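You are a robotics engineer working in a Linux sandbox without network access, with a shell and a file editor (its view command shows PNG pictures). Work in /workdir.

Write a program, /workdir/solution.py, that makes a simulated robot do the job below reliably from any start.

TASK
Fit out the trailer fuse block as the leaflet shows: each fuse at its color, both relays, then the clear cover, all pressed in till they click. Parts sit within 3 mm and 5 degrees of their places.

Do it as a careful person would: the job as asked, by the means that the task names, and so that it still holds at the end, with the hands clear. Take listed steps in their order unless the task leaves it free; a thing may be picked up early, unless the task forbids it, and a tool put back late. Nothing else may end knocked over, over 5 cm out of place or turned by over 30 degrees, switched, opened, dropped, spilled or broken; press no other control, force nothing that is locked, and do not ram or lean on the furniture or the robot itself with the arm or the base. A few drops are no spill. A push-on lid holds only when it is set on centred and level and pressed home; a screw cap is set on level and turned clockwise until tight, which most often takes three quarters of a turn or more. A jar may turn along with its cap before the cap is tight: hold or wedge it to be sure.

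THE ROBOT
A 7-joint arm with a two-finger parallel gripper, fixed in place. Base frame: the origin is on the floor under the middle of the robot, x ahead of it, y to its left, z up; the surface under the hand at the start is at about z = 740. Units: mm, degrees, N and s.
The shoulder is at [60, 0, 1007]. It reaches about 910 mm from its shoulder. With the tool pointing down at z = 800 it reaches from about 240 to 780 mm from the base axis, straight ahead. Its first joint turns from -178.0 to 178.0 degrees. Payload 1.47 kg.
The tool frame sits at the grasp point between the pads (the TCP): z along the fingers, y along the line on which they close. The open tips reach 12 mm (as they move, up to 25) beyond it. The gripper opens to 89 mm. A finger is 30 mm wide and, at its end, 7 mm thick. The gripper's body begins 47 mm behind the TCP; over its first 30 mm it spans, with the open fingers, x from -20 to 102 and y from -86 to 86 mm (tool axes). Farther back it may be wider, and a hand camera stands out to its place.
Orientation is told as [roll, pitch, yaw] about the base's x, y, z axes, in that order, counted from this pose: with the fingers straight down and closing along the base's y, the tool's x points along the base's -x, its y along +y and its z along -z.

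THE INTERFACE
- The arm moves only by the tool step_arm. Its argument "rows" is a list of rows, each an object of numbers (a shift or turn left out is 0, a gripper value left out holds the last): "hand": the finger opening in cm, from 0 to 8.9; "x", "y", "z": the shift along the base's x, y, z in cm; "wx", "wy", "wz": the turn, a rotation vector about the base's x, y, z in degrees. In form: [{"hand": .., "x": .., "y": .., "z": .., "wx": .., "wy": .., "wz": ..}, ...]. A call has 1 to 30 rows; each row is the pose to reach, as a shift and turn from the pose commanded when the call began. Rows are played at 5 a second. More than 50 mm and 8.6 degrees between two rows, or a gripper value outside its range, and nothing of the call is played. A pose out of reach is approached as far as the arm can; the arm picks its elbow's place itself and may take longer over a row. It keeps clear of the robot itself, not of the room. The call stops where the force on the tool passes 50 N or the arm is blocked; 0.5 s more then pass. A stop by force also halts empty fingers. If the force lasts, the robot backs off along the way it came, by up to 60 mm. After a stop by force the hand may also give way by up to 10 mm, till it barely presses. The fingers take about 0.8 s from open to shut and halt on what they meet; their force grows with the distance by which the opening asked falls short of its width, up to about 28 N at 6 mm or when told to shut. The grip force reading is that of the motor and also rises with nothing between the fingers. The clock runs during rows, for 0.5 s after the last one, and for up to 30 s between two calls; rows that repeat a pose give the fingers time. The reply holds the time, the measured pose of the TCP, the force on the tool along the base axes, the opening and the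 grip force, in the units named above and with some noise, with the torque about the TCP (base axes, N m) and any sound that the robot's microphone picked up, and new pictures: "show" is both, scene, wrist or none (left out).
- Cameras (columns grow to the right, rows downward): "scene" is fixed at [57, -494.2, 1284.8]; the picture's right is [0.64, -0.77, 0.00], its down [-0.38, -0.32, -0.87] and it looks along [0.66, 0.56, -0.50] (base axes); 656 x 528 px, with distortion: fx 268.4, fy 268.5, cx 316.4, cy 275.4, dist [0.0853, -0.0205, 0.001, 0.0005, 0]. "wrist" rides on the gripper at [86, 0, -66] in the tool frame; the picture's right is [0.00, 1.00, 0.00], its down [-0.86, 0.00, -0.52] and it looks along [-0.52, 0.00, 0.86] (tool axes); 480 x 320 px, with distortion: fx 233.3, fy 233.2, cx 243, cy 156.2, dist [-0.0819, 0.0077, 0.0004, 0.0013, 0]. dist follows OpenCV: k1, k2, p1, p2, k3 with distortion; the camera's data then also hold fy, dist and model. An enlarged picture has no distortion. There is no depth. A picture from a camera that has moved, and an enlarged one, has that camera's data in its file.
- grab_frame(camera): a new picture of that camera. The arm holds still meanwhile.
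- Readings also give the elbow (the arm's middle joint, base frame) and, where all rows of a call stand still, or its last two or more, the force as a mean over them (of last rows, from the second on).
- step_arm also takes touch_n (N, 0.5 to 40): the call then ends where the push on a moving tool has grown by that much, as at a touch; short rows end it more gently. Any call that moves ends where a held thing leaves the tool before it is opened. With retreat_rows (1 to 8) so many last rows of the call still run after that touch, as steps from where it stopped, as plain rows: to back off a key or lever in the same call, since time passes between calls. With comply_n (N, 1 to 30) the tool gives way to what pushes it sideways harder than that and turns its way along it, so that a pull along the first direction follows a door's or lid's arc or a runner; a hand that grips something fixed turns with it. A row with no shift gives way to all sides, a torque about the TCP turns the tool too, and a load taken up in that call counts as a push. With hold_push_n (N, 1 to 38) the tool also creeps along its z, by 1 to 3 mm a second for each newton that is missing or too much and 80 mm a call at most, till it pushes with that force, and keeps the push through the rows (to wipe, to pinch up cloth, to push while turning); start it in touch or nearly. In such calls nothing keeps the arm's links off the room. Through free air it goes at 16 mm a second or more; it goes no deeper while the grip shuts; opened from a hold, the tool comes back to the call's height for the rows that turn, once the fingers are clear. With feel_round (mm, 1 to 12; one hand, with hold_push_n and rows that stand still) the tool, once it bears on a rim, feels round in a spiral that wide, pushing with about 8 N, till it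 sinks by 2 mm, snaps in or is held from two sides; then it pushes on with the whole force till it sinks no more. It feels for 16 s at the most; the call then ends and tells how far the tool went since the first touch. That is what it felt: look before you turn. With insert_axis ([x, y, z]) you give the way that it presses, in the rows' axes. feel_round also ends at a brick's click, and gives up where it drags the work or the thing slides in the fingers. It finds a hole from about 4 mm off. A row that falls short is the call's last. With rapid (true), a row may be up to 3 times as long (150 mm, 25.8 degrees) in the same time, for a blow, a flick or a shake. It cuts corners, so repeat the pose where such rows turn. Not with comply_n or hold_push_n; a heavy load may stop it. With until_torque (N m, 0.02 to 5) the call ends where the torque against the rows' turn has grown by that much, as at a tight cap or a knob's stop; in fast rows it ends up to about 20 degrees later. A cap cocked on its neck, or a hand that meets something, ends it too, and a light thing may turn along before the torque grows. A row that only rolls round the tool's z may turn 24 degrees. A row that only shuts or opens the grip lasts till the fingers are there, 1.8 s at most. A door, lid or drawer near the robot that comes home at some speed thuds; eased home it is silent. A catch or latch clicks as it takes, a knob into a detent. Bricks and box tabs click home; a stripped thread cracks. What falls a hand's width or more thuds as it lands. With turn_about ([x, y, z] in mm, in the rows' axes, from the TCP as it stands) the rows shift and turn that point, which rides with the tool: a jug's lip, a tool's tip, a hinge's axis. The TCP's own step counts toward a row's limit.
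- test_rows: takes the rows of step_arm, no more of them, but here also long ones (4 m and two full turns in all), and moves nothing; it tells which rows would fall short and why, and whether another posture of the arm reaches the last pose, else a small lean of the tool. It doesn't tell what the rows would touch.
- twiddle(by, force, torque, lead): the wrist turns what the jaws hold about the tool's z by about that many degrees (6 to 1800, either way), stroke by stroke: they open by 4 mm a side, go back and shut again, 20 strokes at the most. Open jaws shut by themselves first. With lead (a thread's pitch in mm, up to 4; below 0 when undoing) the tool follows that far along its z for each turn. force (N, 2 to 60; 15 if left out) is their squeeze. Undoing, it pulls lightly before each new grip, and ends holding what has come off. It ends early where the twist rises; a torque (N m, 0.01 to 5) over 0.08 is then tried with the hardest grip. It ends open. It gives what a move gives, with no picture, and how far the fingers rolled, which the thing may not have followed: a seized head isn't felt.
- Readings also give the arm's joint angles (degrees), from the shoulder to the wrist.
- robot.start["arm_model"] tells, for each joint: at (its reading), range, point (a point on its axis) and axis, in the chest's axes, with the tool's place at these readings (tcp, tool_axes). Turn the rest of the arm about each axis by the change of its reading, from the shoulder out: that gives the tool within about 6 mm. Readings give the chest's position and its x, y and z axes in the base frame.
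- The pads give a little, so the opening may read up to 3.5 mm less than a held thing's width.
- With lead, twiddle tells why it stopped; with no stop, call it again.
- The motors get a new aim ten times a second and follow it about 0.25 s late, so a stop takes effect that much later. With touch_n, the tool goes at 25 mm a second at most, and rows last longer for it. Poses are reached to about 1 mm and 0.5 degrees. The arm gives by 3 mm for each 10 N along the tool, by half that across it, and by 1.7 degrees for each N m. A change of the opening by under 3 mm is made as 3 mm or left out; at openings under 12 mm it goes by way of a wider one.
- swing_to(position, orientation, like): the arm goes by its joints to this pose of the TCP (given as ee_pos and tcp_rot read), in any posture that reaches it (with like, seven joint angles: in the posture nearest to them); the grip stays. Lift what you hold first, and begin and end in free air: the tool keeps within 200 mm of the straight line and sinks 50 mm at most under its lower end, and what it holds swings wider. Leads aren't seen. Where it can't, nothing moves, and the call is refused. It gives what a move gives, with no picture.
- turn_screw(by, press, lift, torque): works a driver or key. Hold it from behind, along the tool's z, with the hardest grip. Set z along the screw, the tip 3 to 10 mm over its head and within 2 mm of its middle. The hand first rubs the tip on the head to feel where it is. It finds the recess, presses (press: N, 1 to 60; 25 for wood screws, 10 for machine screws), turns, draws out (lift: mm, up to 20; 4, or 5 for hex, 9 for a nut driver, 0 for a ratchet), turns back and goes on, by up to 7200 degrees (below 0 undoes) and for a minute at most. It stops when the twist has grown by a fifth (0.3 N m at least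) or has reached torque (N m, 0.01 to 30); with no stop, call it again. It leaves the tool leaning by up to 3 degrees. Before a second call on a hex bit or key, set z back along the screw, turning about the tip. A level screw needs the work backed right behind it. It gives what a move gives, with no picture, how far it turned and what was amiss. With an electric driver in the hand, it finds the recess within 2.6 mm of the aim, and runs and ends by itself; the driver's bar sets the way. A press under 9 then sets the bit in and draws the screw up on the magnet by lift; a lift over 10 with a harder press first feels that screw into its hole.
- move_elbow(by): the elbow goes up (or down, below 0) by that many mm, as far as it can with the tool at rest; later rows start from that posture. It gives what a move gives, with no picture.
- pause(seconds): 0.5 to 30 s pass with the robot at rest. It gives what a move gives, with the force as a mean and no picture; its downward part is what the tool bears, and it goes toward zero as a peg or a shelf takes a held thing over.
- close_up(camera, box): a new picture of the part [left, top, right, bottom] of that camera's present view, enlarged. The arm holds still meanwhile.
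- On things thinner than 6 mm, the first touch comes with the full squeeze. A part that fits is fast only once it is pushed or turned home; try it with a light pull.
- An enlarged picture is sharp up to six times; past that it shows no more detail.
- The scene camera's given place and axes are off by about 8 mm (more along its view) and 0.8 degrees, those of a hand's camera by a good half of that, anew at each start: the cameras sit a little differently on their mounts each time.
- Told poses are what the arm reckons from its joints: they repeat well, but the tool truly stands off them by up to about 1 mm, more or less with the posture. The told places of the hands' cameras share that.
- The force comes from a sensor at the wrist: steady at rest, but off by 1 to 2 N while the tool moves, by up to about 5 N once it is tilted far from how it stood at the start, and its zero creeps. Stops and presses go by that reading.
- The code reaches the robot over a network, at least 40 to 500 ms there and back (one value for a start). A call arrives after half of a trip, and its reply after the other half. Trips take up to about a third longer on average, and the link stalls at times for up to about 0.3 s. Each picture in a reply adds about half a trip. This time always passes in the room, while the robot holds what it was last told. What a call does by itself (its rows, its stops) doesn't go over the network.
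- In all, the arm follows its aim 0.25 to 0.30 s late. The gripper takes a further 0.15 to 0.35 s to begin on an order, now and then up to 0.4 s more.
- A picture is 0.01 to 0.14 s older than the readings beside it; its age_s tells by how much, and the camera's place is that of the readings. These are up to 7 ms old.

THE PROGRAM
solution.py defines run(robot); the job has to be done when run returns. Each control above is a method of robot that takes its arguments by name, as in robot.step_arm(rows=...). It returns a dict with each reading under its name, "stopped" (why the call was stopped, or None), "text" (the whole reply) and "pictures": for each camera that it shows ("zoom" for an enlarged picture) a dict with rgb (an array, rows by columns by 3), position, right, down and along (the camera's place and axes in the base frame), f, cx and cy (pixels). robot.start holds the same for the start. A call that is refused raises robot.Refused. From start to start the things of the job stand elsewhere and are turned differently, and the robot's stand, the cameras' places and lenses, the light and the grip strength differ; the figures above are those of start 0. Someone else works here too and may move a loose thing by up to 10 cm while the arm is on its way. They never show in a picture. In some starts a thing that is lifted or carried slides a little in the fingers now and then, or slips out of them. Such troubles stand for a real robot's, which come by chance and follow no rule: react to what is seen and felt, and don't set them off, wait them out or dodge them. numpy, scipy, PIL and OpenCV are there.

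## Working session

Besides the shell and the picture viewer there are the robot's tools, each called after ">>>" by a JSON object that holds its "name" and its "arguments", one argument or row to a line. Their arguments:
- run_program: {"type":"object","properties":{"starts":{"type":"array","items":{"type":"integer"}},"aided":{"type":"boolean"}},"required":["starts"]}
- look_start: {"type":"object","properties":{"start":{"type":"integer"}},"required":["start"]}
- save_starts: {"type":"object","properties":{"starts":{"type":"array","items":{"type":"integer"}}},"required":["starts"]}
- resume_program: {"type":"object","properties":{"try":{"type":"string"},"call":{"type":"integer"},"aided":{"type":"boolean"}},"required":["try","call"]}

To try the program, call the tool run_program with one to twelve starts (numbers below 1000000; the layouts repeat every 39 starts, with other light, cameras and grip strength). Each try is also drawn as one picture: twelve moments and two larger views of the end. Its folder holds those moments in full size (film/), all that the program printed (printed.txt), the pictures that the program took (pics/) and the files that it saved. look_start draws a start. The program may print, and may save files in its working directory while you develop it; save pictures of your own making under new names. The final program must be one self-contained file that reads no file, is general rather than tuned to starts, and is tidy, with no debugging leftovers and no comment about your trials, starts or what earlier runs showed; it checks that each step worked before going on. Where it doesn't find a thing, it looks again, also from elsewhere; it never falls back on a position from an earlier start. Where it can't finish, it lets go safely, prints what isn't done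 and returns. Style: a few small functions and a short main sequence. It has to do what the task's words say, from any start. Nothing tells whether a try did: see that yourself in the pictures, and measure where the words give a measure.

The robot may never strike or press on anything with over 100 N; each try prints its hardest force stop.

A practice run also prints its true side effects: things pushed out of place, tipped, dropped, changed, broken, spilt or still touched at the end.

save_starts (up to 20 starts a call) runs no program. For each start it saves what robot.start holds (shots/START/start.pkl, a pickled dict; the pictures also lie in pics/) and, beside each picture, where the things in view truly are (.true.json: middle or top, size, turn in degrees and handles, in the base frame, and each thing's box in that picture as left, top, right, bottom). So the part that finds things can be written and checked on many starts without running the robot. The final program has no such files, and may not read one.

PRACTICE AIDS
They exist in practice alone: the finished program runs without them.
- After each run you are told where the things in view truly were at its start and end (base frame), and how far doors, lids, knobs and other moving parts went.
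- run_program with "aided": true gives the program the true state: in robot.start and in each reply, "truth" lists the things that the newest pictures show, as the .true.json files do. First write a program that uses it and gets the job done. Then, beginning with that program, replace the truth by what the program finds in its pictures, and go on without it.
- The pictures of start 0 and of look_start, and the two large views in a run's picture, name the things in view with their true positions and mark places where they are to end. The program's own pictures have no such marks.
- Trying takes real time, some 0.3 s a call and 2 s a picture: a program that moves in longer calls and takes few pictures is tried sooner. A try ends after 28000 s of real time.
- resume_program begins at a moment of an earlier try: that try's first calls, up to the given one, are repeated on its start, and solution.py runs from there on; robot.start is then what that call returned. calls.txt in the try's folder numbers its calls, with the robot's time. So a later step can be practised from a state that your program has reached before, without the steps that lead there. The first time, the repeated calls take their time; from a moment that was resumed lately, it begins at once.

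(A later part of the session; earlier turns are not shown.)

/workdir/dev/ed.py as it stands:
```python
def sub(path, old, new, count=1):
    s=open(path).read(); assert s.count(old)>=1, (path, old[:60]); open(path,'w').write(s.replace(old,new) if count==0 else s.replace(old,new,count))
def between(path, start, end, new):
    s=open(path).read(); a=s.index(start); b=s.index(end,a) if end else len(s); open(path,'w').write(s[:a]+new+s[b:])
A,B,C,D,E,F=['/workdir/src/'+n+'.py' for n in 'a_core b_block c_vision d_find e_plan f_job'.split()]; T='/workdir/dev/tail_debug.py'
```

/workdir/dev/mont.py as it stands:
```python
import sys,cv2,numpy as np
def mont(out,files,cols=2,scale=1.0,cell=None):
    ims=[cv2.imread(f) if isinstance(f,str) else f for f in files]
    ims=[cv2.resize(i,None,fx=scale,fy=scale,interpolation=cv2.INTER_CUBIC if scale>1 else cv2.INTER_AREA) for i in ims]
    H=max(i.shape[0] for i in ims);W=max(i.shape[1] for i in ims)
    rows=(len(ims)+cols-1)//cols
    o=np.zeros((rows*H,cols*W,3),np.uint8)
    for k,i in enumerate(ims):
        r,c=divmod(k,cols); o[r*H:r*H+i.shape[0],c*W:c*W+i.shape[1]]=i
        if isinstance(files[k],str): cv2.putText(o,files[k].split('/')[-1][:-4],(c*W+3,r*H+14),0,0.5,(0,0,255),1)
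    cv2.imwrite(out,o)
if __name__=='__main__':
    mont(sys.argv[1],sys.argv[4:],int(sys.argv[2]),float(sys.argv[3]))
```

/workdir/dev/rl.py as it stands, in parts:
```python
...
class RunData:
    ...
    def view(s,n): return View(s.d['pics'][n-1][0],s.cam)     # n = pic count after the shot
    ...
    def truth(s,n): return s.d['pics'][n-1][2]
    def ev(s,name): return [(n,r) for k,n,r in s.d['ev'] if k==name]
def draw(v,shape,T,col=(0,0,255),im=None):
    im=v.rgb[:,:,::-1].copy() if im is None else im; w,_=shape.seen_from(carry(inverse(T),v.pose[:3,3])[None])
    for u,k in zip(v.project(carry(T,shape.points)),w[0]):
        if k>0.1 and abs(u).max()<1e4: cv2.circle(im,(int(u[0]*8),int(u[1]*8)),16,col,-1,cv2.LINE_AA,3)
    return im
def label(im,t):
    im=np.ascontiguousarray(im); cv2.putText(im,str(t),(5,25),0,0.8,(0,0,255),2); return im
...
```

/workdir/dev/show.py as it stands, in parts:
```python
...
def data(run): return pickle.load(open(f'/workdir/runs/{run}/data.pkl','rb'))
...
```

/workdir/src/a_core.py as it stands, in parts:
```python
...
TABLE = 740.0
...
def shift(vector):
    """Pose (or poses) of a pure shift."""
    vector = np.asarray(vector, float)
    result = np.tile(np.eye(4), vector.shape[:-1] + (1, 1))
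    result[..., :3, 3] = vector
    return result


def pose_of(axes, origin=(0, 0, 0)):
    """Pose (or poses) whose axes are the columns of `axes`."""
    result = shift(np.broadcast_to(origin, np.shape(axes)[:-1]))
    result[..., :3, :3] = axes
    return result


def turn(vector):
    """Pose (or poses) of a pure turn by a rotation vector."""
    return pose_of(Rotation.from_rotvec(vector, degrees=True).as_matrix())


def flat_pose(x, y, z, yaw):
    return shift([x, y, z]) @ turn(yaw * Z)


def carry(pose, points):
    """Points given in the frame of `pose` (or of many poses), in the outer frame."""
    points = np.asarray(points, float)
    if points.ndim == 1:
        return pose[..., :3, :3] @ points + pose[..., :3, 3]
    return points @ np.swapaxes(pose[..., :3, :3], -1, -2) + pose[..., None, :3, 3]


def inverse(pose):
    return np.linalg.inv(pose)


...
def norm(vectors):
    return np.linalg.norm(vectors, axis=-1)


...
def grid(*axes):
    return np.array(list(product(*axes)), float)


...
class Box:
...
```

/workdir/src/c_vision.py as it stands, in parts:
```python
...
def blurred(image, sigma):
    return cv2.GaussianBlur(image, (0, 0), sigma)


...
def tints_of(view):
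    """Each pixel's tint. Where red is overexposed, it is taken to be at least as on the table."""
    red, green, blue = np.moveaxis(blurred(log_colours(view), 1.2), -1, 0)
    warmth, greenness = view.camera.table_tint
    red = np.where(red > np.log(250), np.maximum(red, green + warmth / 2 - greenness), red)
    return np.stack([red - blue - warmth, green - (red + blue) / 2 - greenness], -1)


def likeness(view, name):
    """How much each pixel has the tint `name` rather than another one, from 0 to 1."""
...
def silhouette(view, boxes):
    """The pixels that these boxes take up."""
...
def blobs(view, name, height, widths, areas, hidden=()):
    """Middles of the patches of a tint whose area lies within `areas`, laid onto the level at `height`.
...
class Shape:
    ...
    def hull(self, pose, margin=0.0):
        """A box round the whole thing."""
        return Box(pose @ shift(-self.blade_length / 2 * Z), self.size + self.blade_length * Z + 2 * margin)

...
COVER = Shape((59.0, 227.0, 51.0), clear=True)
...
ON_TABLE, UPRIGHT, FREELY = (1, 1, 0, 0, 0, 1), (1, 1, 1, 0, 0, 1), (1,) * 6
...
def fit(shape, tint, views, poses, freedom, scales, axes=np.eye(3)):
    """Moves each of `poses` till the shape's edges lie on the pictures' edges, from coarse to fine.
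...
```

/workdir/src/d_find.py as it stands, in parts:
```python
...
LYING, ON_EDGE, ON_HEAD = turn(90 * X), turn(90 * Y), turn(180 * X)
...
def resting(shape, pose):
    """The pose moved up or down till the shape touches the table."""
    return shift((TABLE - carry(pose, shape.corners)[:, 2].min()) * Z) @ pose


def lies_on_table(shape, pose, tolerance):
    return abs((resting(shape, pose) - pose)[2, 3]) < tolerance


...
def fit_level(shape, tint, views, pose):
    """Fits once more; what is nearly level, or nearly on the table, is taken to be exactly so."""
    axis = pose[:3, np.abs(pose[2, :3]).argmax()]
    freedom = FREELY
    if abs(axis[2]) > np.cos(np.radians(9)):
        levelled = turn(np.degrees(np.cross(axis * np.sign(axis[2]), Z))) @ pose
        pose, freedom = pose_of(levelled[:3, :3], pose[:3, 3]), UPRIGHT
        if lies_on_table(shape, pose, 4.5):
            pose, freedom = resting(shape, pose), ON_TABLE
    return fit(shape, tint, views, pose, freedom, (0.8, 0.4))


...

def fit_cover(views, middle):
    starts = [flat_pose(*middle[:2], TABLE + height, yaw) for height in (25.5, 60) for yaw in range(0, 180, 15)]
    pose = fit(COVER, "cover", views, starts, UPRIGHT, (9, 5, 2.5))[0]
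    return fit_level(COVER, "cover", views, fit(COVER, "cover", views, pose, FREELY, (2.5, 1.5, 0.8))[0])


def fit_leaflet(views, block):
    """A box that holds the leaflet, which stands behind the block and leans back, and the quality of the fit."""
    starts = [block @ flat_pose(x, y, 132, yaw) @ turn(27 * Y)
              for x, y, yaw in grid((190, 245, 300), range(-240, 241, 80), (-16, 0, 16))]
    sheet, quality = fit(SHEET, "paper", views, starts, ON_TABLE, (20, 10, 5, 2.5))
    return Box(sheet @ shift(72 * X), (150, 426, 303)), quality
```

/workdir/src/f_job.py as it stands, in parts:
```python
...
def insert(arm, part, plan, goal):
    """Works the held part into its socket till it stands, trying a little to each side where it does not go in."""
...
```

```bash
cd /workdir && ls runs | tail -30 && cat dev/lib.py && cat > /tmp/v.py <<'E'
import sys; sys.path.insert(0,'/workdir/dev')
from rl import *
ims=[]
for run,ns in (('035',(1,2,3)),('036',(1,2,3)),('040',(2,3,4)),('041',(2,3,4))):
    r=RunData(run+'_start18')
    for n in ns:
        ims.append(label(cv2.resize(r.view(n).rgb[:,:,::-1],(480,320)),f'{run}:{n}'))
cv2.imwrite('/workdir/pics/m.png',np.vstack([np.hstack(ims[i:i+3]) for i in range(0,12,3)]))
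E
python /tmp/v.py
```

```text
022_start8
023_start3
024_start3
025_start3
026_start3
027_start6
028_start18
028_start23
028_start3
028_start30
029_start23
030_start23
031_start23
032_start23
033_start18
033_start23
033_start3
033_start36
034_start1
034_start2
034_start4
034_start9
035_start18
036_start18
037_start18
038_start18
039_start18
040_start18
041_start18
042_start18
import sys,pickle,time,json,glob,os
sys.path.insert(0,'/workdir/dev')
from mont import mont
for _f in sorted(glob.glob('/workdir/src/[a-y]_*.py')): exec(compile(open(_f).read(),_f,'exec'))
class Cam: correction=np.eye(4)
def start_view(s,cam='scene'):
    p=dict(pickle.load(open(f'/workdir/shots/{s}/start.pkl','rb'))['pictures'][cam])
    K=np.array([[p['f'],0,p['cx']],[0,p['fy'],p['cy']],[0,0,1]])
    p['rgb']=cv2.undistort(p['rgb'],K,np.array(p['dist'])); return View(p,Cam)
def truth0(s):
    th={}
    for c in ('scene','wrist'):
        for t in json.load(open(f'/workdir/shots/{s}/pics/000_{c}.true.json'))['things']: th[(t['name'],tuple(t['centre']))]=t
    return list(th.values())
def yaw_of(T): return np.degrees(np.arctan2(T[1,0],T[0,0]))
```

View /workdir/pics/m.png

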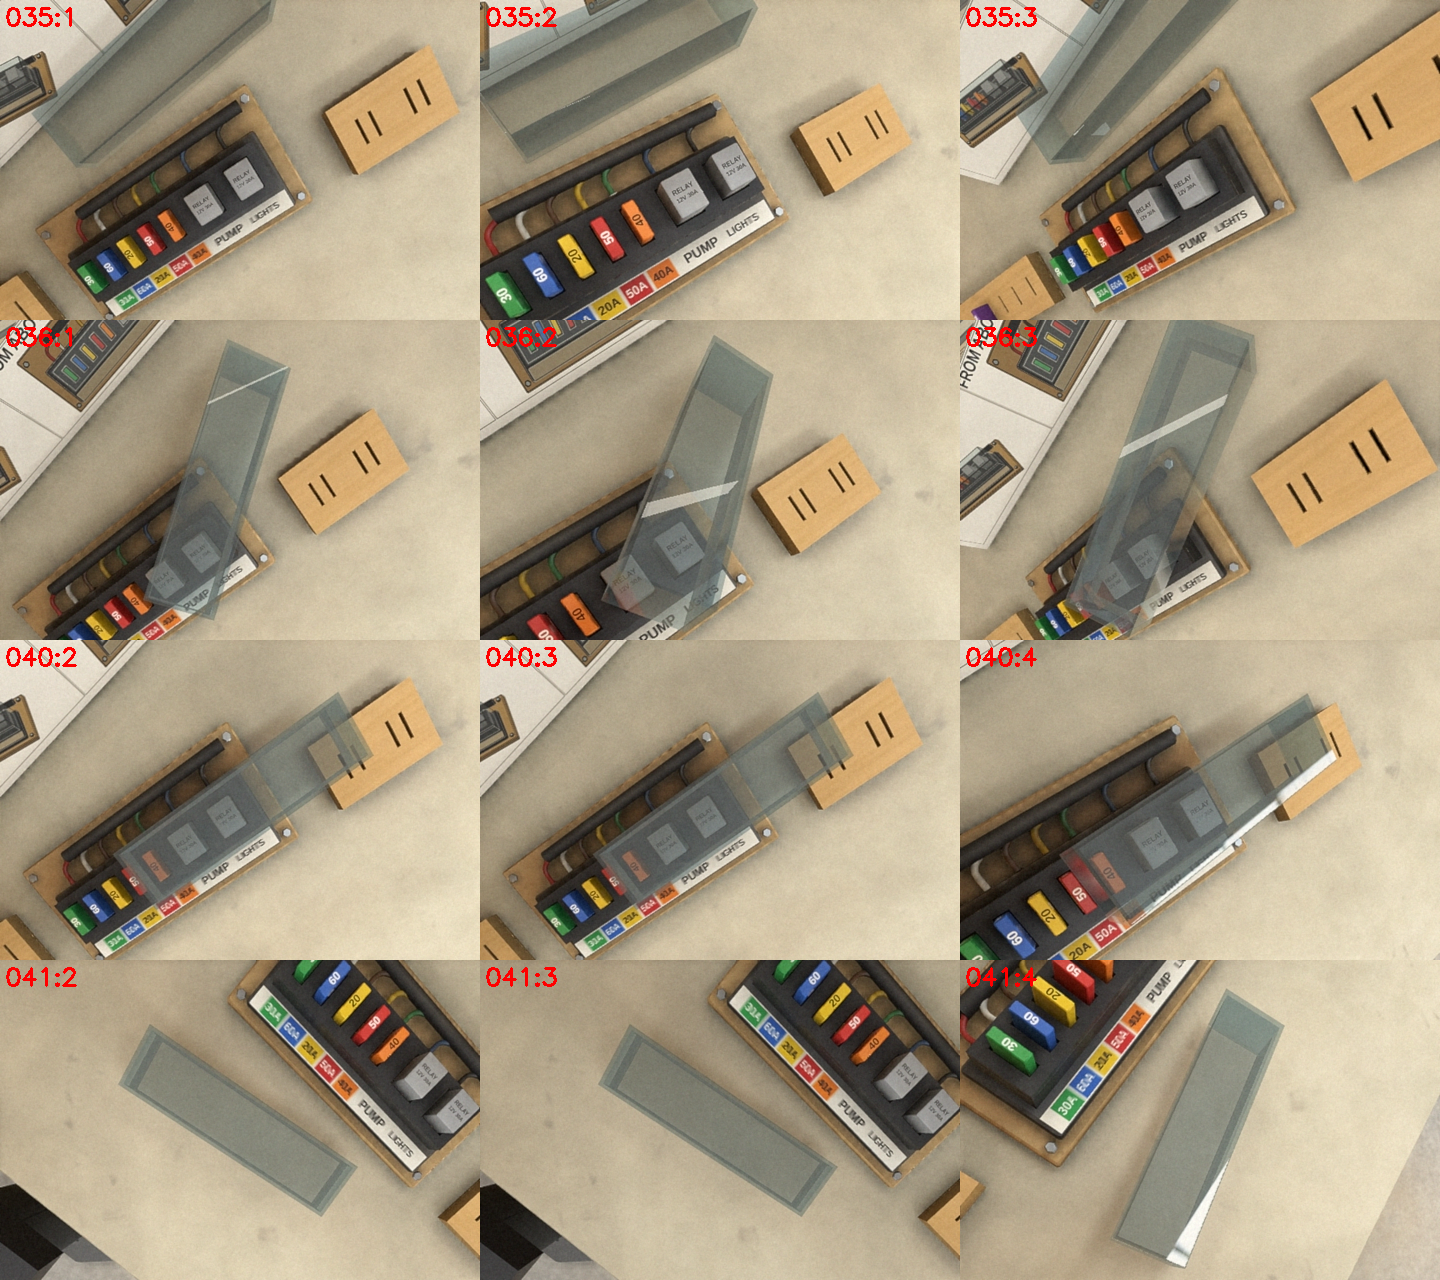

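```bash
cd /workdir && grep -n "SNAP cover" -A40 runs/033_start18/log.txt | cut -c1-190 | head -60; cat runs/036_start18/printed.txt | head; for r in 035 036 037 038 040 041 042; do python - <<E
import sys; sys.path.insert(0,'/workdir/dev')
from rl import *
r=RunData('${r}_start18'); print('$r',len(r.d['pics']))
for n in range(1,4):
    th=r.truth(n); th=th['things'] if isinstance(th,dict) else th
    print([t for t in th if 'cover' in t['name']][:1]); 
    if [t for t in th if 'cover' in t['name']]: break
E
done
```

```text
565:SNAP cover time 927.4
566-    . 505 swing  928.8 [609.3, -404.4, 965.0] [2.3, 8.3, 159.5] F [-0.2, 0.0, -0.4] w 0.0 [-36, 37, -1, 67, 1, 67, -16] 
567-    . 506 swing  930.1 [606.6, -474.6, 1047.8] [0.1, 15.9, 139.0] F [-0.3, 0.1, -0.8] w 0.0 [-41, 44, -1, 45, 0, 75, 0] 
568-    . 507 step_  931.1 [606.6, -474.5, 1048.1] [0.1, 16.0, 139.1] F [-0.4, 0.3, -0.4] w 0.0 [-41, 44, -1, 45, 0, 75, 0] 
569-    . 510 swing  932.8 [614.5, -447.2, 1009.4] [13.7, 17.9, 139.6] F [-0.1, 0.2, -0.7] w 0.0 [-36, 37, 4, 64, -20, 64, 15] 
570-    . 511 swing  934.1 [636.7, -384.3, 976.5] [25.5, 23.2, 149.6] F [-0.2, 0.6, -1.4] w 0.0 [-31, 30, 5, 83, -39, 52, 30] 
571-    . 512 step_  935.2 [636.7, -384.2, 976.4] [25.4, 23.1, 149.6] F [-0.2, 0.4, -0.8] w 0.0 [-31, 30, 5, 83, -38, 52, 29] 
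572-    . 514 swing  937.1 [569.0, -441.4, 948.8] [0.0, 14.5, 139.2] F [-0.5, 0.2, -0.3] w 0.0 [-40, 30, -2, 83, 1, 52, -1] 
573-    . 515 swing  938.7 [522.9, -515.5, 977.1] [-25.4, 22.9, 128.6] F [-0.3, 0.1, -0.8] w 0.0 [-50, 30, -7, 83, 39, 53, -30] 
574-    . 516 step_  939.8 [522.8, -515.4, 976.7] [-25.3, 22.9, 128.5] F [-0.4, 0.2, -0.7] w 0.0 [-50, 30, -7, 83, 39, 53, -29] 
575-fit_cover -> (P([655.0, -515.2, 765.5] r[0, 0, -173]), 0.53) [pic 63 call 517 cpu 0.7]
576-inspect cover [654.6, -516.5, 765.5] -> P([655.0, -515.2, 765.5] r[0, 0, -173]) [pic 63 call 517 cpu 1.2]
577-plan_transfer -> T(grasp [-0.0, 5.7, 1.0] z[0.0, 0.5, -0.87] w59 o71 goal P([580.1, -239.4, 792.0] r[0, 0, -180]) q[-32, 61, -7, 53, -22, 48, 61] q[-22, 21, 8, 110, -44, 49, 104]) [pic 6
578-    . 518 swing  943.4 [580.1, -518.6, 896.5] [-7.2, 14.8, 113.5] F [-0.6, 0.1, -0.6] w 0.0 [-40, 46, -8, 67, 9, 51, 16] 
579-    . 519 swing  945.1 [654.2, -508.3, 843.3] [-0.1, 29.9, 96.4] F [-0.1, 0.4, -0.8] w 0.0 [-32, 61, -8, 53, -20, 48, 60] 
580-    . 520 step_  947.4 [654.4, -508.3, 843.1] [-0.1, 29.9, 96.5] F [-0.2, 0.2, -0.7] w 70.8 [-32, 61, -8, 53, -20, 48, 60] 
581-    . 521 step_  948.5 [654.3, -508.3, 843.1] [-0.1, 29.9, 96.5] F [-0.2, 0.2, -0.6] w 70.8 [-32, 61, -8, 53, -20, 48, 60] 
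582-    . 522 step_ {'touch_n': 6} 951.1 [654.3, -508.3, 797.9] [-0.1, 29.9, 96.5] F [-0.3, 0.3, -0.8] w 70.8 [-31, 65, -9, 53, -20, 44, 62] 
583-    . 523 step_ {'touch_n': 3} 953.4 [654.6, -508.4, 788.5] [-0.1, 29.9, 96.5] F [-0.2, 0.3, -0.7] w 70.8 [-31, 66, -10, 53, -20, 43, 62] 
584-touch_down P([654.2, -508.5, 788.1] r[117, -105, 31]) 0 3 -> 0.38 [pic 63 call 523 cpu 0.0]
585-    . 524 step_  955.5 [654.7, -508.5, 787.7] [-0.1, 29.9, 96.5] F [-0.2, 0.2, -0.7] w 58.4 [-31, 66, -10, 53, -20, 43, 62] 
586-pick_up -> P([-5.3, 0.0, 22.6] r[110, 110, 29]) [pic 63 call 524 cpu 0.0]
587-    . 525 step_ {'touch_n': 30} 958.5 [654.2, -508.4, 843.2] [-0.1, 29.9, 96.5] F [-0.1, 0.2, -1.2] w 58.4 [-31, 61, -9, 53, -19, 48, 60] 
588-    . 526 swing  960.3 [677.1, -438.5, 898.9] [6.8, 35.6, 114.7] F [-0.1, 0.0, -1.6] w 58.4 [-24, 46, -9, 72, -30, 41, 58] 
589-    . 527 swing  961.5 [659.3, -360.8, 937.4] [7.5, 36.7, 118.0] F [0.1, 0.2, -1.4] w 58.4 [-18, 32, -8, 89, -38, 40, 65] 
590-    . 528 swing  962.7 [624.0, -310.3, 944.3] [3.8, 34.5, 109.1] F [-0.1, 0.3, -1.5] w 58.4 [-14, 23, -9, 100, -38, 43, 75] 
591-    . 529 swing  963.9 [588.5, -265.5, 919.4] [0.8, 31.8, 96.9] F [-0.1, 0.3, -1.2] w 58.4 [-17, 18, -2, 108, -40, 48, 91] 
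592-    . 530 swing  965.0 [580.2, -232.7, 868.7] [-0.2, 29.9, 90.2] F [-0.2, 0.2, -1.3] w 58.4 [-20, 21, 5, 110, -43, 48, 104] 
593-    . 531 step_  966.1 [580.2, -232.5, 868.7] [-0.2, 29.9, 90.2] F [-0.3, 0.2, -1.3] w 58.4 [-20, 21, 5, 110, -43, 48, 104] 
594-    . 532 step_ {'touch_n': 7} 968.8 [580.1, -232.3, 824.2] [-0.2, 29.9, 90.2] F [-0.2, 0.2, -1.2] w 58.4 [-19, 26, 4, 111, -46, 44, 108] 
595-    . 533 step_ {'touch_n': 4} 971.0 [579.8, -232.3, 814.0] [-0.1, 29.9, 90.2] F [-0.5, 0.2, -1.3] w 58.4 [-19, 27, 3, 111, -47, 43, 109] 
596-touch_down P([580.0, -232.7, 814.2] r[111, -110, 30]) 0 4 -> -0.20 [pic 63 call 533 cpu 0.0]
597-    . 534 step_ {'hold_push_n': 10, 'comply_n': 1.5, 'insert_axis': [0, 0, -1]} 973.6 [580.2, -232.5, 812.6] [-0.1, 29.9, 90.1] F [-0.9, -0.1, 10.0] w 58.4 [-19, 27, 3, 111, -47, 43, 109
598-    . 535 step_ {'hold_push_n': 16, 'comply_n': 1.5, 'insert_axis': [0, 0, -1]} 976.4 [579.6, -232.4, 811.7] [-0.1, 29.9, 90.1] F [-0.5, -0.2, 14.1] w 58.4 [-19, 27, 3, 111, -47, 43, 109
599-    . 536 step_ {'hold_push_n': 1.5, 'comply_n': 1.5, 'insert_axis': [0, 0, -1]} 979.0 [579.6, -232.3, 811.7] [-0.1, 29.9, 90.1] F [3.3, -0.7, 0.7] w 58.4 [-19, 27, 3, 111, -47, 43, 109]
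600-insert T(grasp [-0.0, 5.7, 1.0] z[0.0, 0.5, -0.87] w59 o71 goal P([580.1, -239.4, 792.0] r[0, 0, -180]) q[-32, 61, -7, 53, -22, 48, 61] q[-22, 21, 8, 110, -44, 49, 104]) P([580.0, -232.7
601-    . 537 step_  980.9 [578.6, -232.5, 810.1] [-0.1, 30.6, 90.1] F [-0.1, 0.1, -0.7] w 70.8 [-18, 28, 2, 111, -48, 42, 110] 
602-    . 538 step_  982.5 [577.8, -232.3, 865.0] [-0.2, 30.6, 90.1] F [-0.1, 0.2, -0.8] w 70.8 [-18, 21, 3, 111, -44, 48, 105] 
603-    . 539 step_  984.8 [577.9, -232.3, 864.9] [-0.1, 30.6, 90.1] F [-0.2, 0.1, -0.9] w 0.0 [-18, 21, 3, 111, -44, 48, 105] 
604-    . 540 swing  986.9 [569.8, -244.1, 874.3] [14.2, 9.3, 134.4] F [-0.2, 0.1, -0.7] w 0.0 [-22, 22, 2, 105, -22, 53, 40] 
605-    . 541 swing  989.1 [580.1, -239.4, 894.8] [0.2, 0.0, -179.8] F [-0.5, 0.3, -0.4] w 0.0 [-25, 23, 0, 98, 0, 58, -25] 
LANDED [([40.0, -133.0, 63.0], -54.0, 20)]
035 3
[{'name': 'fuse block cover', 'centre': [709.0, -310.0, 765.0], 'size': [227.0, 59.0, 51.0], 'yaw': -86.0, 'tilt': 180, 'foot_top_z': [740.0, 791.0]}]
036 3
[{'name': 'fuse block cover', 'centre': [620.0, -372.0, 803.0], 'size': [227.0, 59.0, 51.0], 'yaw': -54.0, 'tilt': 20, 'foot_top_z': [740.0, 867.0]}]
037 3
[{'name': 'fuse block cover', 'centre': [708.0, -281.0, 765.0], 'size': [227.0, 59.0, 51.0], 'yaw': -83.0, 'tilt': 180, 'foot_top_z': [740.0, 791.0]}]
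038 3
[]
[]
[]
040 11
[{'name': 'fuse block cover', 'centre': [580.0, -341.0, 798.0], 'size': [227.0, 59.0, 51.0], 'yaw': -89.0, 'tilt': 7, 'foot_top_z': [760.0, 837.0]}]
041 11
[{'name': 'fuse block cover', 'centre': [443.0, -195.0, 765.0], 'size': [227.0, 59.0, 51.0], 'yaw': -80.0, 'tilt': 0, 'foot_top_z': [740.0, 791.0]}]
042 11
[{'name': 'fuse block cover', 'centre': [580.0, -240.0, 791.0], 'size': [227.0, 59.0, 51.0], 'yaw': -90.0, 'tilt': 0, 'foot_top_z': [765.0, 816.0]}]
```

```bash
cd /workdir && cat dev/param.txt; cat runs/041_start18/printed.txt; cut -c1-150 runs/041_start18/log.txt | head -20; cat runs/039_start18/printed.txt | tail -5
```

```text
0 -2 -5 0 0 0
LANDED [([-137.0, 44.0, 25.0], -80.0, 0)]
    . 1 step_  958.6 [654.0, -508.6, 898.3] [-0.1, 29.9, 96.5] F [-0.2, 0.3, -1.3] w 58.4 [-31, 58, -9, 50, -18, 54, 57] 
    . 2 swing  960.5 [653.7, -380.7, 913.1] [-24.0, 4.6, 107.3] F [-0.2, 0.0, -1.2] w 58.4 [-33, 37, -6, 80, 27, 48, 19] 
    . 3 swing  962.2 [626.1, -285.3, 962.1] [-52.1, 1.9, 109.0] F [-0.5, 0.0, -1.6] w 58.4 [-34, 17, -3, 109, 72, 43, -18] 
    . 4 swing  964.1 [538.8, -235.1, 963.8] [-67.2, 7.1, 93.9] F [-0.2, 0.2, -1.7] w 58.4 [-35, -3, 0, 139, 117, 37, -55] 
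    . 5 swing  965.8 [389.8, -195.9, 887.2] [-64.2, 14.4, 73.1] F [-0.1, 0.0, -1.9] w 58.4 [-38, -23, 6, 169, 162, 32, -92] 
    . 6 step_  967.1 [390.0, -195.7, 828.1] [-64.2, 14.4, 73.2] F [0.0, 0.2, -1.8] w 58.4 [-41, -7, 6, 170, 165, 48, -100] 
    . 7 step_  969.2 [390.1, -195.7, 827.8] [-64.2, 14.4, 73.2] F [-0.1, 0.3, -1.2] w 79.6 [-41, -7, 6, 170, 165, 48, -100] 
    . 8 step_  970.7 [390.1, -195.7, 827.8] [-64.2, 14.4, 73.2] F [-0.1, 0.2, -1.2] w 79.6 [-41, -7, 6, 170, 165, 48, -100] 
    . 9 step_  971.9 [340.1, -173.8, 853.4] [-64.2, 14.3, 73.2] F [0.1, 0.2, -1.3] w 79.6 [-40, -28, 4, 180, 159, 38, -93] 
    . 10 step_  973.0 [339.8, -174.5, 890.7] [-64.2, 14.3, 73.3] F [0.2, 0.1, -1.4] w 79.6 [-36, -41, 4, 179, 156, 25, -86] ["out of reach, approached
    . 11 step_  975.4 [339.8, -174.6, 890.8] [-64.2, 14.3, 73.2] F [-0.1, 0.2, -1.2] w 0.0 [-36, -41, 4, 179, 156, 25, -86] 
    . 12 swing  977.3 [375.2, -197.6, 926.3] [-58.8, 49.6, 100.4] F [-0.1, 0.1, -1.1] w 0.0 [-54, -35, 13, 174, 133, 42, -107] 
    . 13 swing  978.6 [384.9, -190.2, 935.8] [-30.5, 62.0, 144.8] F [-0.2, 0.2, -1.1] w 0.0 [-65, -34, 17, 170, 108, 52, -116] 
    . 14 swing  980.0 [365.7, -191.9, 946.8] [-9.3, 54.3, 176.4] F [-0.3, 0.3, -1.0] w 0.0 [-68, -36, 14, 164, 80, 55, -110] 
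    . 15 swing  981.4 [346.3, -208.3, 979.6] [-1.4, 41.3, -170.0] F [-0.2, 0.4, -0.7] w 0.0 [-67, -37, 10, 156, 55, 59, -98] 
    . 16 swing  982.6 [346.2, -224.2, 1020.5] [2.3, 29.0, -155.9] F [-0.4, 0.3, -0.6] w 0.0 [-61, -31, 6, 142, 35, 65, -93] 
    . 17 swing  983.8 [361.1, -241.2, 1048.1] [0.0, 16.3, -139.8] F [-0.3, 0.3, -0.1] w 0.0 [-48, -20, 0, 125, 17, 75, -93] 
    . 18 step_  984.9 [361.0, -240.9, 1047.7] [0.0, 16.4, -139.9] F [-0.4, 0.2, -0.4] w 0.0 [-48, -20, 0, 125, 17, 75, -93] 
    . 20 swing  986.1 [396.8, -238.5, 1057.5] [0.0, 16.2, -137.0] F [-0.4, 0.0, -0.2] w 0.0 [-46, -14, 2, 119, 17, 76, -92] 
    . 21 step_  987.2 [396.4, -238.5, 1057.4] [0.0, 16.2, -137.0] F [-0.6, 0.3, -0.3] w 0.0 [-46, -15, 2, 119, 17, 76, -92] 
         ~~~~~~~~~~~~~~~~~~~~~~~~~~~~~~~~~^^^^^^^^^^^^^^^
  File "solution.py", line 1478, in _experiment
    guess=np.r_[th[0]['centre'][:2],TABLE+35]; b.camera.look(guess,370*Z,1000); b.camera.shoot(guess,290)
                ~~^^^
IndexError: list index out of range
```

```bash
cd /workdir && cat > dev/t_cov.py <<'E'
import sys; sys.path.insert(0,'/workdir/dev')
from rl import *
def tr(r):
    for n in range(1,len(r.d['pics'])+1):
        th=r.truth(n); th=th['things'] if isinstance(th,dict) else th
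        c=[t for t in th or [] if 'cover' in t['name']]
        if c: return c[0]
def fit_cover2(views, middle):
    starts = [flat_pose(*middle[:2], TABLE + height, yaw) @ turn(pitch * X)
              for height, pitch in ((25.5, 0), (60, 0), (60, 20), (60, -20)) for yaw in range(0, 180, 15)]
    pose = fit(COVER, "cover", views, starts, UPRIGHT, (9, 5))[0]
    starts = [pose @ shift(along * Y) @ turn(roll * Y) for along, roll in grid((0, 30, -30), (0, 30, -30, 90))]
    return fit_level(COVER, "cover", views, fit(COVER, "cover", views, starts, FREELY, (4, 2.5, 1.5, 0.8))[0])
if __name__=='__main__':
  rng=np.random.default_rng(1); ims=[]
  for run,ns in (('035',(1,2,3)),('036',(1,2,3)),('037',(1,2,3)),('040',(3,4,5)),('041',(3,4,5)),('042',(3,4,5))):
    r=RunData(run+'_start18'); t=tr(r); views=[r.view(n) for n in ns]
    print(run,t['centre'],t['yaw'],t['tilt'],[[ (b-t['centre']).round().tolist()[:2] for b in blobs(v,'cover',TABLE+35,(7.5,15),(3000,40000))] for v in views])
    for k in range(4):
        g=np.array(t['centre'])+np.r_[rng.normal(0,25,2),0]; t0=time.time()
        p,q=fit_cover2(views,g)
        print('   ',(g-t['centre']).round()[:2],(p[:3,3]-t['centre']).round(),'tilt %.0f q %.2f  %.1fs'%(np.degrees(np.arccos(np.clip(p[2,2],-1,1))),q,time.time()-t0))
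    ims+= [label(cv2.resize(draw(v,COVER,p),(420,280)),run) for v in views]
  cv2.imwrite('/workdir/pics/m.png',np.vstack([np.hstack(ims[i:i+3]) for i in range(0,len(ims),3)]))
E
python dev/t_cov.py
```

```text
035 [709.0, -310.0, 765.0] -86.0 180 [[[5.0, 33.0]], [[20.0, 32.0], [-22.0, -17.0]], [[-4.0, 32.0]]]
    [ 9. 21.] [ 1. -3.  5.] tilt 90 q 0.37  1.6s
    [  8. -33.] [ 1. -1.  1.] tilt 0 q 0.44  1.7s
    [23. 11.] [ 1. -1.  1.] tilt 0 q 0.44  1.7s
    [-13.  15.] [ 1. -3.  5.] tilt 90 q 0.37  1.6s
036 [620.0, -372.0, 803.0] -54.0 20 [[[30.0, -45.0]], [[19.0, -40.0]], [[29.0, -1.0]]]
    [9. 7.] [-0.  1. -1.] tilt 20 q 0.49  1.8s
    [ 1. 14.] [-0.  1. -1.] tilt 20 q 0.49  1.8s
    [-18.  -4.] [-0.  1. -1.] tilt 20 q 0.49  1.8s
    [-12.  15.] [-0.  1. -1.] tilt 20 q 0.49  1.8s
037 [708.0, -281.0, 765.0] -83.0 180 [[[7.0, 41.0]], [[14.0, 61.0], [-27.0, -4.0]], [[-10.0, 51.0]]]
    [ 1. -7.] [ 4. -0.  1.] tilt 0 q 0.42  1.7s
    [-20.  -6.] [ 4. -0.  1.] tilt 0 q 0.42  1.7s
    [ 0. -7.] [ 1. -1.  5.] tilt 90 q 0.38  1.7s
    [32. 25.] [ 4. -0.  1.] tilt 0 q 0.42  1.7s
040 [580.0, -341.0, 798.0] -89.0 7 [[[5.0, -71.0]], [[-2.0, -77.0]], [[20.0, -66.0]]]
    [-68. -47.] [ -6.  -8. -18.] tilt 0 q 0.22  1.7s
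    [ -4. -11.] [ 0.  0. -4.] tilt 0 q 0.40  1.7s
    [5. 5.] [ 0.  0. -7.] tilt 0 q 0.44  1.6s
    [ 53. -28.] [0. 1. 2.] tilt 0 q 0.41  1.6s
041 [443.0, -195.0, 765.0] -80.0 0 [[[1.0, 0.0]], [[1.0, -12.0]], [[3.0, 2.0]]]
    [-9. 51.] [1. 0. 1.] tilt 0 q 0.52  1.6s
    [16. 17.] [1. 0. 1.] tilt 0 q 0.52  1.5s
    [-13. -41.] [1. 1. 1.] tilt 0 q 0.52  1.5s
    [4. 3.] [1. 0. 1.] tilt 0 q 0.52  1.6s
042 [580.0, -240.0, 791.0] -90.0 0 [[], [], [[1.0, 111.0]]]
    [-31. -17.] [ 0. -1. -8.] tilt 0 q 0.49  1.5s
    [ -2. -24.] [ 1.  3. -5.] tilt 0 q 0.49  1.6s
    [-2.  2.] [ 1.  3. -5.] tilt 0 q 0.49  1.6s
    [  1. -13.] [ 0. -1. -8.] tilt 0 q 0.50  1.6s
```

```bash
cd /workdir && python - <<'E'
import sys; sys.path.insert(0,'dev')
from ed import *
sub(D,'''    """Fits once more; what is nearly level, or nearly on the table, is taken to be exactly so."""
    axis = pose[:3, np.abs(pose[2, :3]).argmax()]
    freedom = FREELY
    if abs(axis[2]) > np.cos(np.radians(9)):''','''    """Fits once more; what is nearly level, or nearly on the table, is taken to be exactly so."""
    axis = pose[:3, np.abs(pose[2, :3]).argmax()]
    freedom = FREELY
    if abs(axis[2]) > np.cos(np.radians(4 if shape is COVER else 9)):''')
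between(D,'def fit_cover(views, middle):','def fit_leaflet','''def fit_cover(views, middle):
    """The pose of the cover near `middle`, on the table or on other things, and the quality of the fit."""
    starts = [flat_pose(*middle[:2], TABLE + height, yaw) @ turn(pitch * X) @ shift(along * Y)
              for height, pitch in ((25.5, 0), (60, 0), (60, 20), (60, -20))
              for yaw, along in grid(range(0, 180, 15), (0, 60, -60))]
    rough, fits = fit(COVER, "cover", views, starts, UPRIGHT, (9, 6, 4))[0], []
    for stance in (np.eye(4), ON_EDGE):
        starts = [rough @ stance @ shift(along * Y) @ turn(roll * Y) for along, roll in grid((0, 20, -20), (0, 25, -25))]
        fits.append(fit_level(COVER, "cover", views, fit(COVER, "cover", views, starts, FREELY, (4, 2.5, 1.5, 0.8))[0]))
    return max(fits, key=lambda found: found[1])


''')
E
cat > dev/t_cov.py <<'E'
import sys; sys.path.insert(0,'/workdir/dev')
from rl import *
def tr(r):
    for n in range(1,len(r.d['pics'])+1):
        th=r.truth(n); th=th['things'] if isinstance(th,dict) else th
        c=[t for t in th or [] if 'cover' in t['name']]
        if c: return c[0]
tilt=lambda p: np.degrees(np.arccos(np.clip(p[2,2],-1,1)))
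if __name__=='__main__':
  rng=np.random.default_rng(1); ims=[]
  for run,ns in (('035',(1,2,3)),('036',(1,2,3)),('037',(1,2,3)),('040',(3,4,5)),('041',(3,4,5)),('042',(3,4,5))):
    r=RunData(run+'_start18'); t=tr(r); views=[r.view(n) for n in ns]
    print(run,t['centre'],t['yaw'],t['tilt'])
    for k in range(4):
        g=np.array(t['centre'])+np.r_[rng.normal(0,[20,50]),0]; t0=time.time()
        p,q=fit_cover(views,g)
        print('   ',(g-t['centre']).round()[:2],(p[:3,3]-t['centre']).round(),'tilt %.0f q %.2f  %.1fs'%(tilt(p),q,time.time()-t0))
  for run in ('035','037','038'):
    r=RunData(run+'_start18'); views=[r.view(n) for n in (1,2,3)]
    p,q=fit_cover(views,r.block[:3,3]); print('none',carry(inverse(r.block),p[:3,3]).round(),'tilt %.0f q %.2f'%(tilt(p),q))
    p,q=fit(COVER,'cover',views,[r.block@shift(50*Z)]*3,FREELY,(2.5,1.5,.8,.4)); print('none',carry(inverse(r.block),p[:3,3]).round(),'tilt %.0f q %.2f'%(tilt(p),q))
  for f in sorted(glob.glob('/workdir/runs/0[23]*/data.pkl')):
    run=f.split('/')[-2]; r=RunData(run)
    if not r.d.get('ev') or run>'035': continue
    for n,res in r.ev('fit_cover'):
        views=[r.view(k) for k in (n-2,n-1,n)]; p,q=fit_cover(views,res[0][:3,3]+np.r_[rng.normal(0,8,2),0])
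        print(run,n,'old %.2f z%.0f'%(res[1],res[0][2,3]),(p-res[0])[:3,3].round(1),'tilt %.0f q %.2f'%(tilt(p),q))
E
python dev/t_cov.py
```

```text
035 [709.0, -310.0, 765.0] -86.0 180
    [ 7. 41.] [-1. -3.  5.] tilt 96 q 0.47  4.2s
    [  7. -65.] [-1. -2.  4.] tilt 85 q 0.46  4.5s
    [18. 22.] [-1. -3.  4.] tilt 85 q 0.47  4.3s
    [-11.  29.] [-1. -3.  4.] tilt 85 q 0.47  4.0s
036 [620.0, -372.0, 803.0] -54.0 20
    [ 7. 15.] [-0.  1. -1.] tilt 20 q 0.49  3.8s
    [ 1. 27.] [-0.  1. -1.] tilt 20 q 0.49  3.8s
    [-15.  -8.] [-0.  1. -1.] tilt 20 q 0.49  3.8s
    [-10.  30.] [-0.  1. -1.] tilt 20 q 0.49  3.7s
037 [708.0, -281.0, 765.0] -83.0 180
    [  1. -15.] [-1. -3.  5.] tilt 85 q 0.48  3.6s
    [-16. -13.] [ 1. -1. -1.] tilt 85 q 0.46  3.6s
    [  0. -14.] [ 0. -1. -1.] tilt 85 q 0.46  3.5s
    [26. 50.] [ 0. -2.  1.] tilt 95 q 0.46  3.5s
040 [580.0, -341.0, 798.0] -89.0 7
    [-54. -94.] [ 1.  0. -1.] tilt 6 q 0.51  3.5s
    [ -3. -21.] [ 1.  0. -1.] tilt 7 q 0.51  3.6s
    [ 4. 11.] [ 1.  0. -1.] tilt 6 q 0.51  3.7s
    [ 42. -56.] [ 1.  0. -1.] tilt 6 q 0.52  3.9s
041 [443.0, -195.0, 765.0] -80.0 0
    [ -8. 102.] [1. 0. 1.] tilt 0 q 0.52  3.7s
    [13. 33.] [1. 0. 1.] tilt 0 q 0.52  3.6s
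    [-10. -82.] [1. 0. 1.] tilt 0 q 0.52  3.5s
    [3. 5.] [1. 0. 1.] tilt 0 q 0.52  3.7s
042 [580.0, -240.0, 791.0] -90.0 0
    [-25. -34.] [ 1.  3. -5.] tilt 0 q 0.49  3.9s
    [ -1. -47.] [ 1.  0. -1.] tilt 0 q 0.52  4.0s
    [-2.  5.] [ 1.  0. -1.] tilt 0 q 0.52  3.8s
    [  1. -25.] [ 1.  1. -9.] tilt 5 q 0.51  4.0s
none [-1. -0. 13.] tilt 0 q 0.53
none [-1. -2. 55.] tilt 5 q 0.42
none [-0. -2. 12.] tilt 0 q 0.54
none [-3. -7. 53.] tilt 5 q 0.41
none [-2. -3. 14.] tilt 7 q 0.56
none [-3.  4. 49.] tilt 3 q 0.43
022_start26 110 old 0.62 z766 [ 0.   0.1 -0. ] tilt 0 q 0.62
022_start6 75 old 0.57 z766 [-0.1 -0.   0. ] tilt 0 q 0.57
022_start6 80 old 0.55 z766 [ 0.1 -0.1  0. ] tilt 0 q 0.55
022_start6 84 old 0.54 z766 [-0.  -0.1  0. ] tilt 0 q 0.54
022_start6 88 old 0.54 z766 [0.1 0.1 0. ] tilt 0 q 0.54
022_start6 92 old 0.55 z766 [-0.  0.  0.] tilt 0 q 0.55
022_start6 96 old 0.55 z766 [0. 0. 0.] tilt 0 q 0.55
022_start6 100 old 0.54 z766 [0.  0.1 0. ] tilt 0 q 0.54
022_start6 104 old 0.55 z766 [ 0.  -0.1 -0. ] tilt 0 q 0.55
022_start6 108 old 0.55 z766 [ 0.  0. -0.] tilt 0 q 0.55
022_start6 112 old 0.54 z766 [-0.  0. -0.] tilt 0 q 0.54
022_start7 83 old 0.51 z766 [-0.  0. -0.] tilt 0 q 0.51
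022_start7 87 old 0.54 z766 [-0. -0. -0.] tilt 0 q 0.54
022_start8 76 old 0.59 z766 [ 0.   0.1 -0. ] tilt 0 q 0.59
022_start8 80 old 0.54 z766 [ 0.   0.1 -0. ] tilt 0 q 0.54
027_start6 4 old 0.54 z766 [-0.   0.1  0. ] tilt 0 q 0.54
027_start6 8 old 0.58 z766 [ 0.   0.1 -0. ] tilt 0 q 0.58
027_start6 12 old 0.56 z766 [-0.   0.1 -0. ] tilt 0 q 0.56
028_start3 82 old 0.58 z766 [-0.   0.1  0. ] tilt 0 q 0.58
028_start30 83 old 0.56 z766 [-0.  0.  0.] tilt 0 q 0.56
033_start18 63 old 0.53 z766 [-0.  -0.1  0. ] tilt 0 q 0.53
033_start3 77 old 0.58 z766 [-0.  0. -0.] tilt 0 q 0.58
033_start3 81 old 0.57 z766 [ 0. -0.  0.] tilt 0 q 0.57
033_start3 85 old 0.63 z766 [ 1.8 -0.4 -1.3] tilt 5 q 0.62
033_start36 68 old 0.31 z721 [ 2.9  4.  43.8] tilt 4 q 0.59
033_start36 72 old 0.60 z766 [ 0.5 -1.5 -0.4] tilt 4 q 0.61
```

```bash
cd /workdir && python - <<'E'
import sys; sys.path.insert(0,'dev')
from ed import *
between(D,'def fit_level(','def fit_part','''def fit_level(shape, tint, views, pose):
    """Fits once more; what is nearly level, or nearly on the table, is taken to be exactly so."""
    axis = pose[:3, np.abs(pose[2, :3]).argmax()]
    tilt = np.degrees(np.cross(axis * np.sign(axis[2]), Z))
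    levelled, freedom = pose_of((turn(tilt) @ pose)[:3, :3], pose[:3, 3]), FREELY
    if norm(tilt) < 9 and norm(carry(levelled, shape.corners) - carry(pose, shape.corners)).max() < 7:
        pose, freedom = levelled, UPRIGHT
        if lies_on_table(shape, pose, 4.5):
            pose, freedom = resting(shape, pose), ON_TABLE
    return fit(shape, tint, views, pose, freedom, (0.8, 0.4))


''')
E
cat > dev/t_cov2.py <<'E'
import sys; sys.path.insert(0,'/workdir/dev')
from t_cov import *
def feats(views,p):
    out=[]
    up=np.sign(p[2,2])
    for v in views:
        lid,floor=(silhouette(v,[Box(p@shift(s*up*25.5*Z),(51,219,0))]) for s in (1,-1)); big=silhouette(v,[Box(p@shift(up*25.5*Z),(63,231,0))])
        w=tints_of(v)[...,0]; g=blurred(v.rgb.mean(-1),1.2); g=g/np.median(g); al=silhouette(v,[COVER.hull(p,-3)])
        m=lambda k: np.median(w[k]) if k.sum()>100 else np.nan
        out.append('A%.2f B%.2f L%.2f dark%.2f|'%(m(lid&floor),m(floor&~big),likeness(v,'cover')[lid&floor].mean() if (lid&floor).any() else np.nan,np.percentile(g[al],10)))
    return ' '.join(out)
rng=np.random.default_rng(1)
for run,ns in (('035',(1,2,3)),('036',(1,2,3)),('037',(1,2,3)),('040',(3,4,5)),('041',(3,4,5)),('042',(3,4,5))):
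    r=RunData(run+'_start18'); t=tr(r); views=[r.view(n) for n in ns]
    for k in range(2):
        p,q=fit_cover(views,np.array(t['centre'])+np.r_[rng.normal(0,20,2),0])
        print(run,(p[:3,3]-t['centre']).round(),'tilt %.0f/%d q %.2f'%(tilt(p),t['tilt'],q),feats(views,p if tilt(p)<60 else flat_pose(*t['centre'],t['yaw']+90)))
for run in ('035','037','038'):
    r=RunData(run+'_start18'); views=[r.view(n) for n in (1,2,3)]
    p,q=fit_cover(views,r.block[:3,3]); print('none',carry(inverse(r.block),p[:3,3]).round(),'tilt %.0f q %.2f'%(tilt(p),q),feats(views,p))
    print('none',feats(views,r.block@shift(50*Z)))
for f in sorted(glob.glob('/workdir/runs/0[23]*/data.pkl')):
    run=f.split('/')[-2]; r=RunData(run)
    if not r.d.get('ev') or run>'035': continue
    for n,res in r.ev('fit_cover')[:3]:
        views=[r.view(k) for k in (n-2,n-1,n)]; p,q=fit_cover(views,res[0][:3,3]+np.r_[rng.normal(0,8,2),0])
        print(run,n,'z%.0f tilt %.0f q %.2f'%(p[2,3],tilt(p),q),feats(views,p))
E
python dev/t_cov2.py 2>&1 | grep -v Warn
```

```text
035 [ 1. -1.  1.] tilt 0/180 q 0.44 A-0.07 B-0.05 L0.35 dark0.63| A-0.05 B-0.12 L0.17 dark0.60| A-0.05 B-0.13 L0.23 dark0.60|
035 [1. 0. 3.] tilt 10/180 q 0.43 A-0.07 Bnan L0.43 dark0.62| A-0.05 B-0.12 L0.39 dark0.60| A-0.06 B-0.13 L0.49 dark0.60|
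036 [-0.  1. -1.] tilt 20/20 q 0.49 A-0.18 Bnan L0.56 dark0.56| A-0.16 B-0.14 L0.53 dark0.56| A-0.17 B-0.07 L0.54 dark0.56|
036 [-0.  1. -1.] tilt 20/20 q 0.49 A-0.18 Bnan L0.56 dark0.56| A-0.16 B-0.14 L0.53 dark0.56| A-0.17 B-0.07 L0.54 dark0.56|
037 [-1. -3.  5.] tilt 84/180 q 0.48 A-0.07 B-0.05 L0.38 dark0.67| A-0.05 B-0.11 L0.17 dark0.65| A-0.05 B-0.14 L0.20 dark0.65|
037 [ 4. -0.  1.] tilt 0/180 q 0.42 A-0.07 B-0.07 L0.44 dark0.67| A-0.05 B-0.12 L0.21 dark0.65| A-0.05 B-0.15 L0.27 dark0.64|
040 [ 1.  0. -1.] tilt 6/7 q 0.51 A-0.22 Bnan L0.33 dark0.53| A-0.23 B0.20 L0.28 dark0.50| A-0.19 B-0.07 L0.41 dark0.55|
040 [ 1.  0. -1.] tilt 6/7 q 0.52 A-0.22 Bnan L0.33 dark0.53| A-0.23 B0.19 L0.28 dark0.50| A-0.19 B-0.07 L0.41 dark0.55|
041 [1. 0. 1.] tilt 0/0 q 0.52 A-0.14 Bnan L1.00 dark0.73| A-0.16 Bnan L0.99 dark0.75| A-0.15 B-0.08 L1.00 dark0.68|
041 [1. 0. 1.] tilt 0/0 q 0.52 A-0.14 Bnan L1.00 dark0.73| A-0.16 Bnan L0.99 dark0.75| A-0.15 B-0.08 L1.00 dark0.68|
042 [ 1.  0. -1.] tilt 0/0 q 0.52 A-0.24 Bnan L0.12 dark0.53| A-0.24 Bnan L0.13 dark0.52| A-0.24 B-0.16 L0.13 dark0.54|
042 [ 0.  0. -4.] tilt 0/0 q 0.48 A-0.24 Bnan L0.12 dark0.53| A-0.24 Bnan L0.13 dark0.52| A-0.24 B-0.17 L0.13 dark0.54|
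none [-1. -2. 10.] tilt 4 q 0.57 A-0.17 Bnan L0.00 dark0.26| A-0.18 Bnan L0.03 dark0.26| A-0.17 B0.16 L0.01 dark0.28|
none A-0.18 Bnan L0.01 dark0.25| A-0.18 Bnan L0.03 dark0.26| A-0.17 B-0.10 L0.01 dark0.28|
none [-0. -2. 11.] tilt 0 q 0.54 A-0.18 Bnan L0.01 dark0.28| A-0.19 Bnan L0.03 dark0.29| A-0.18 Bnan L0.01 dark0.31|
none A-0.19 Bnan L0.02 dark0.27| A-0.18 Bnan L0.03 dark0.30| A-0.18 Bnan L0.01 dark0.31|
none [ 1. -2.  9.] tilt 105 q 0.53 Anan B-0.21 Lnan dark0.25| Anan B-0.22 Lnan dark0.24| Anan B-0.15 Lnan dark0.29|
none A-0.19 Bnan L0.02 dark0.29| A-0.18 Bnan L0.03 dark0.23| A-0.16 B-0.09 L0.01 dark0.27|
022_start26 110 z766 tilt 0 q 0.62 A-0.14 Bnan L1.00 dark0.59| A-0.14 Bnan L1.00 dark0.61| A-0.14 B-0.05 L1.00 dark0.56|
022_start6 75 z766 tilt 0 q 0.57 A-0.15 Bnan L1.00 dark0.59| A-0.15 Bnan L1.00 dark0.62| A-0.15 B-0.05 L1.00 dark0.59|
022_start6 80 z766 tilt 0 q 0.55 A-0.14 B-0.04 L1.00 dark0.57| A-0.15 Bnan L1.00 dark0.58| A-0.15 B-0.08 L1.00 dark0.60|
022_start6 84 z766 tilt 0 q 0.54 A-0.14 B-0.04 L1.00 dark0.57| A-0.15 Bnan L1.00 dark0.57| A-0.15 B-0.08 L1.00 dark0.59|
022_start7 83 z766 tilt 0 q 0.51 A-0.14 Bnan L0.96 dark0.63| A-0.15 B-0.04 L0.91 dark0.61| A-0.13 Bnan L0.95 dark0.62|
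022_start7 87 z766 tilt 0 q 0.54 A-0.14 Bnan L1.00 dark0.63| A-0.14 B-0.04 L0.91 dark0.61| A-0.13 Bnan L0.98 dark0.64|
022_start8 76 z766 tilt 0 q 0.59 A-0.17 Bnan L1.00 dark0.61| A-0.17 B-0.06 L1.00 dark0.62| A-0.16 B-0.12 L1.00 dark0.61|
022_start8 80 z766 tilt 0 q 0.54 A-0.17 Bnan L1.00 dark0.64| A-0.17 Bnan L1.00 dark0.60| A-0.16 B-0.08 L1.00 dark0.60|
027_start6 4 z766 tilt 0 q 0.54 A-0.14 B-0.04 L1.00 dark0.57| A-0.15 Bnan L1.00 dark0.58| A-0.15 B-0.08 L1.00 dark0.59|
027_start6 8 z766 tilt 0 q 0.58 A-0.15 Bnan L1.00 dark0.59| A-0.16 Bnan L1.00 dark0.62| A-0.15 B-0.05 L1.00 dark0.59|
027_start6 12 z766 tilt 0 q 0.56 A-0.14 Bnan L1.00 dark0.66| A-0.15 B-0.04 L1.00 dark0.58| A-0.14 Bnan L0.99 dark0.62|
028_start3 82 z766 tilt 0 q 0.58 A-0.16 Bnan L1.00 dark0.67| A-0.16 Bnan L1.00 dark0.68| A-0.16 B-0.08 L1.00 dark0.65|
028_start30 83 z766 tilt 0 q 0.56 A-0.13 Bnan L1.00 dark0.64| A-0.14 Bnan L1.00 dark0.62| A-0.13 B-0.04 L1.00 dark0.62|
033_start18 63 z766 tilt 0 q 0.53 A-0.15 Bnan L1.00 dark0.71| A-0.15 Bnan L1.00 dark0.68| A-0.15 B-0.07 L1.00 dark0.68|
033_start3 77 z766 tilt 0 q 0.58 A-0.16 Bnan L1.00 dark0.67| A-0.17 Bnan L1.00 dark0.68| A-0.16 B-0.08 L1.00 dark0.66|
033_start3 81 z766 tilt 0 q 0.57 A-0.18 Bnan L1.00 dark0.66| A-0.19 B-0.09 L0.89 dark0.67| A-0.18 Bnan L0.94 dark0.60|
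033_start3 85 z766 tilt 0 q 0.63 A-0.18 Bnan L1.00 dark0.65| A-0.19 Bnan L0.72 dark0.71| A-0.18 B-0.09 L1.00 dark0.62|
033_start36 68 z766 tilt 0 q 0.58 A-0.16 Bnan L0.93 dark0.69| A-0.16 B-0.06 L0.90 dark0.69| A-0.15 Bnan L0.97 dark0.71|
033_start36 72 z766 tilt 0 q 0.60 A-0.16 Bnan L0.88 dark0.71| A-0.17 B-0.06 L0.89 dark0.70| A-0.15 Bnan L0.98 dark0.71|
```

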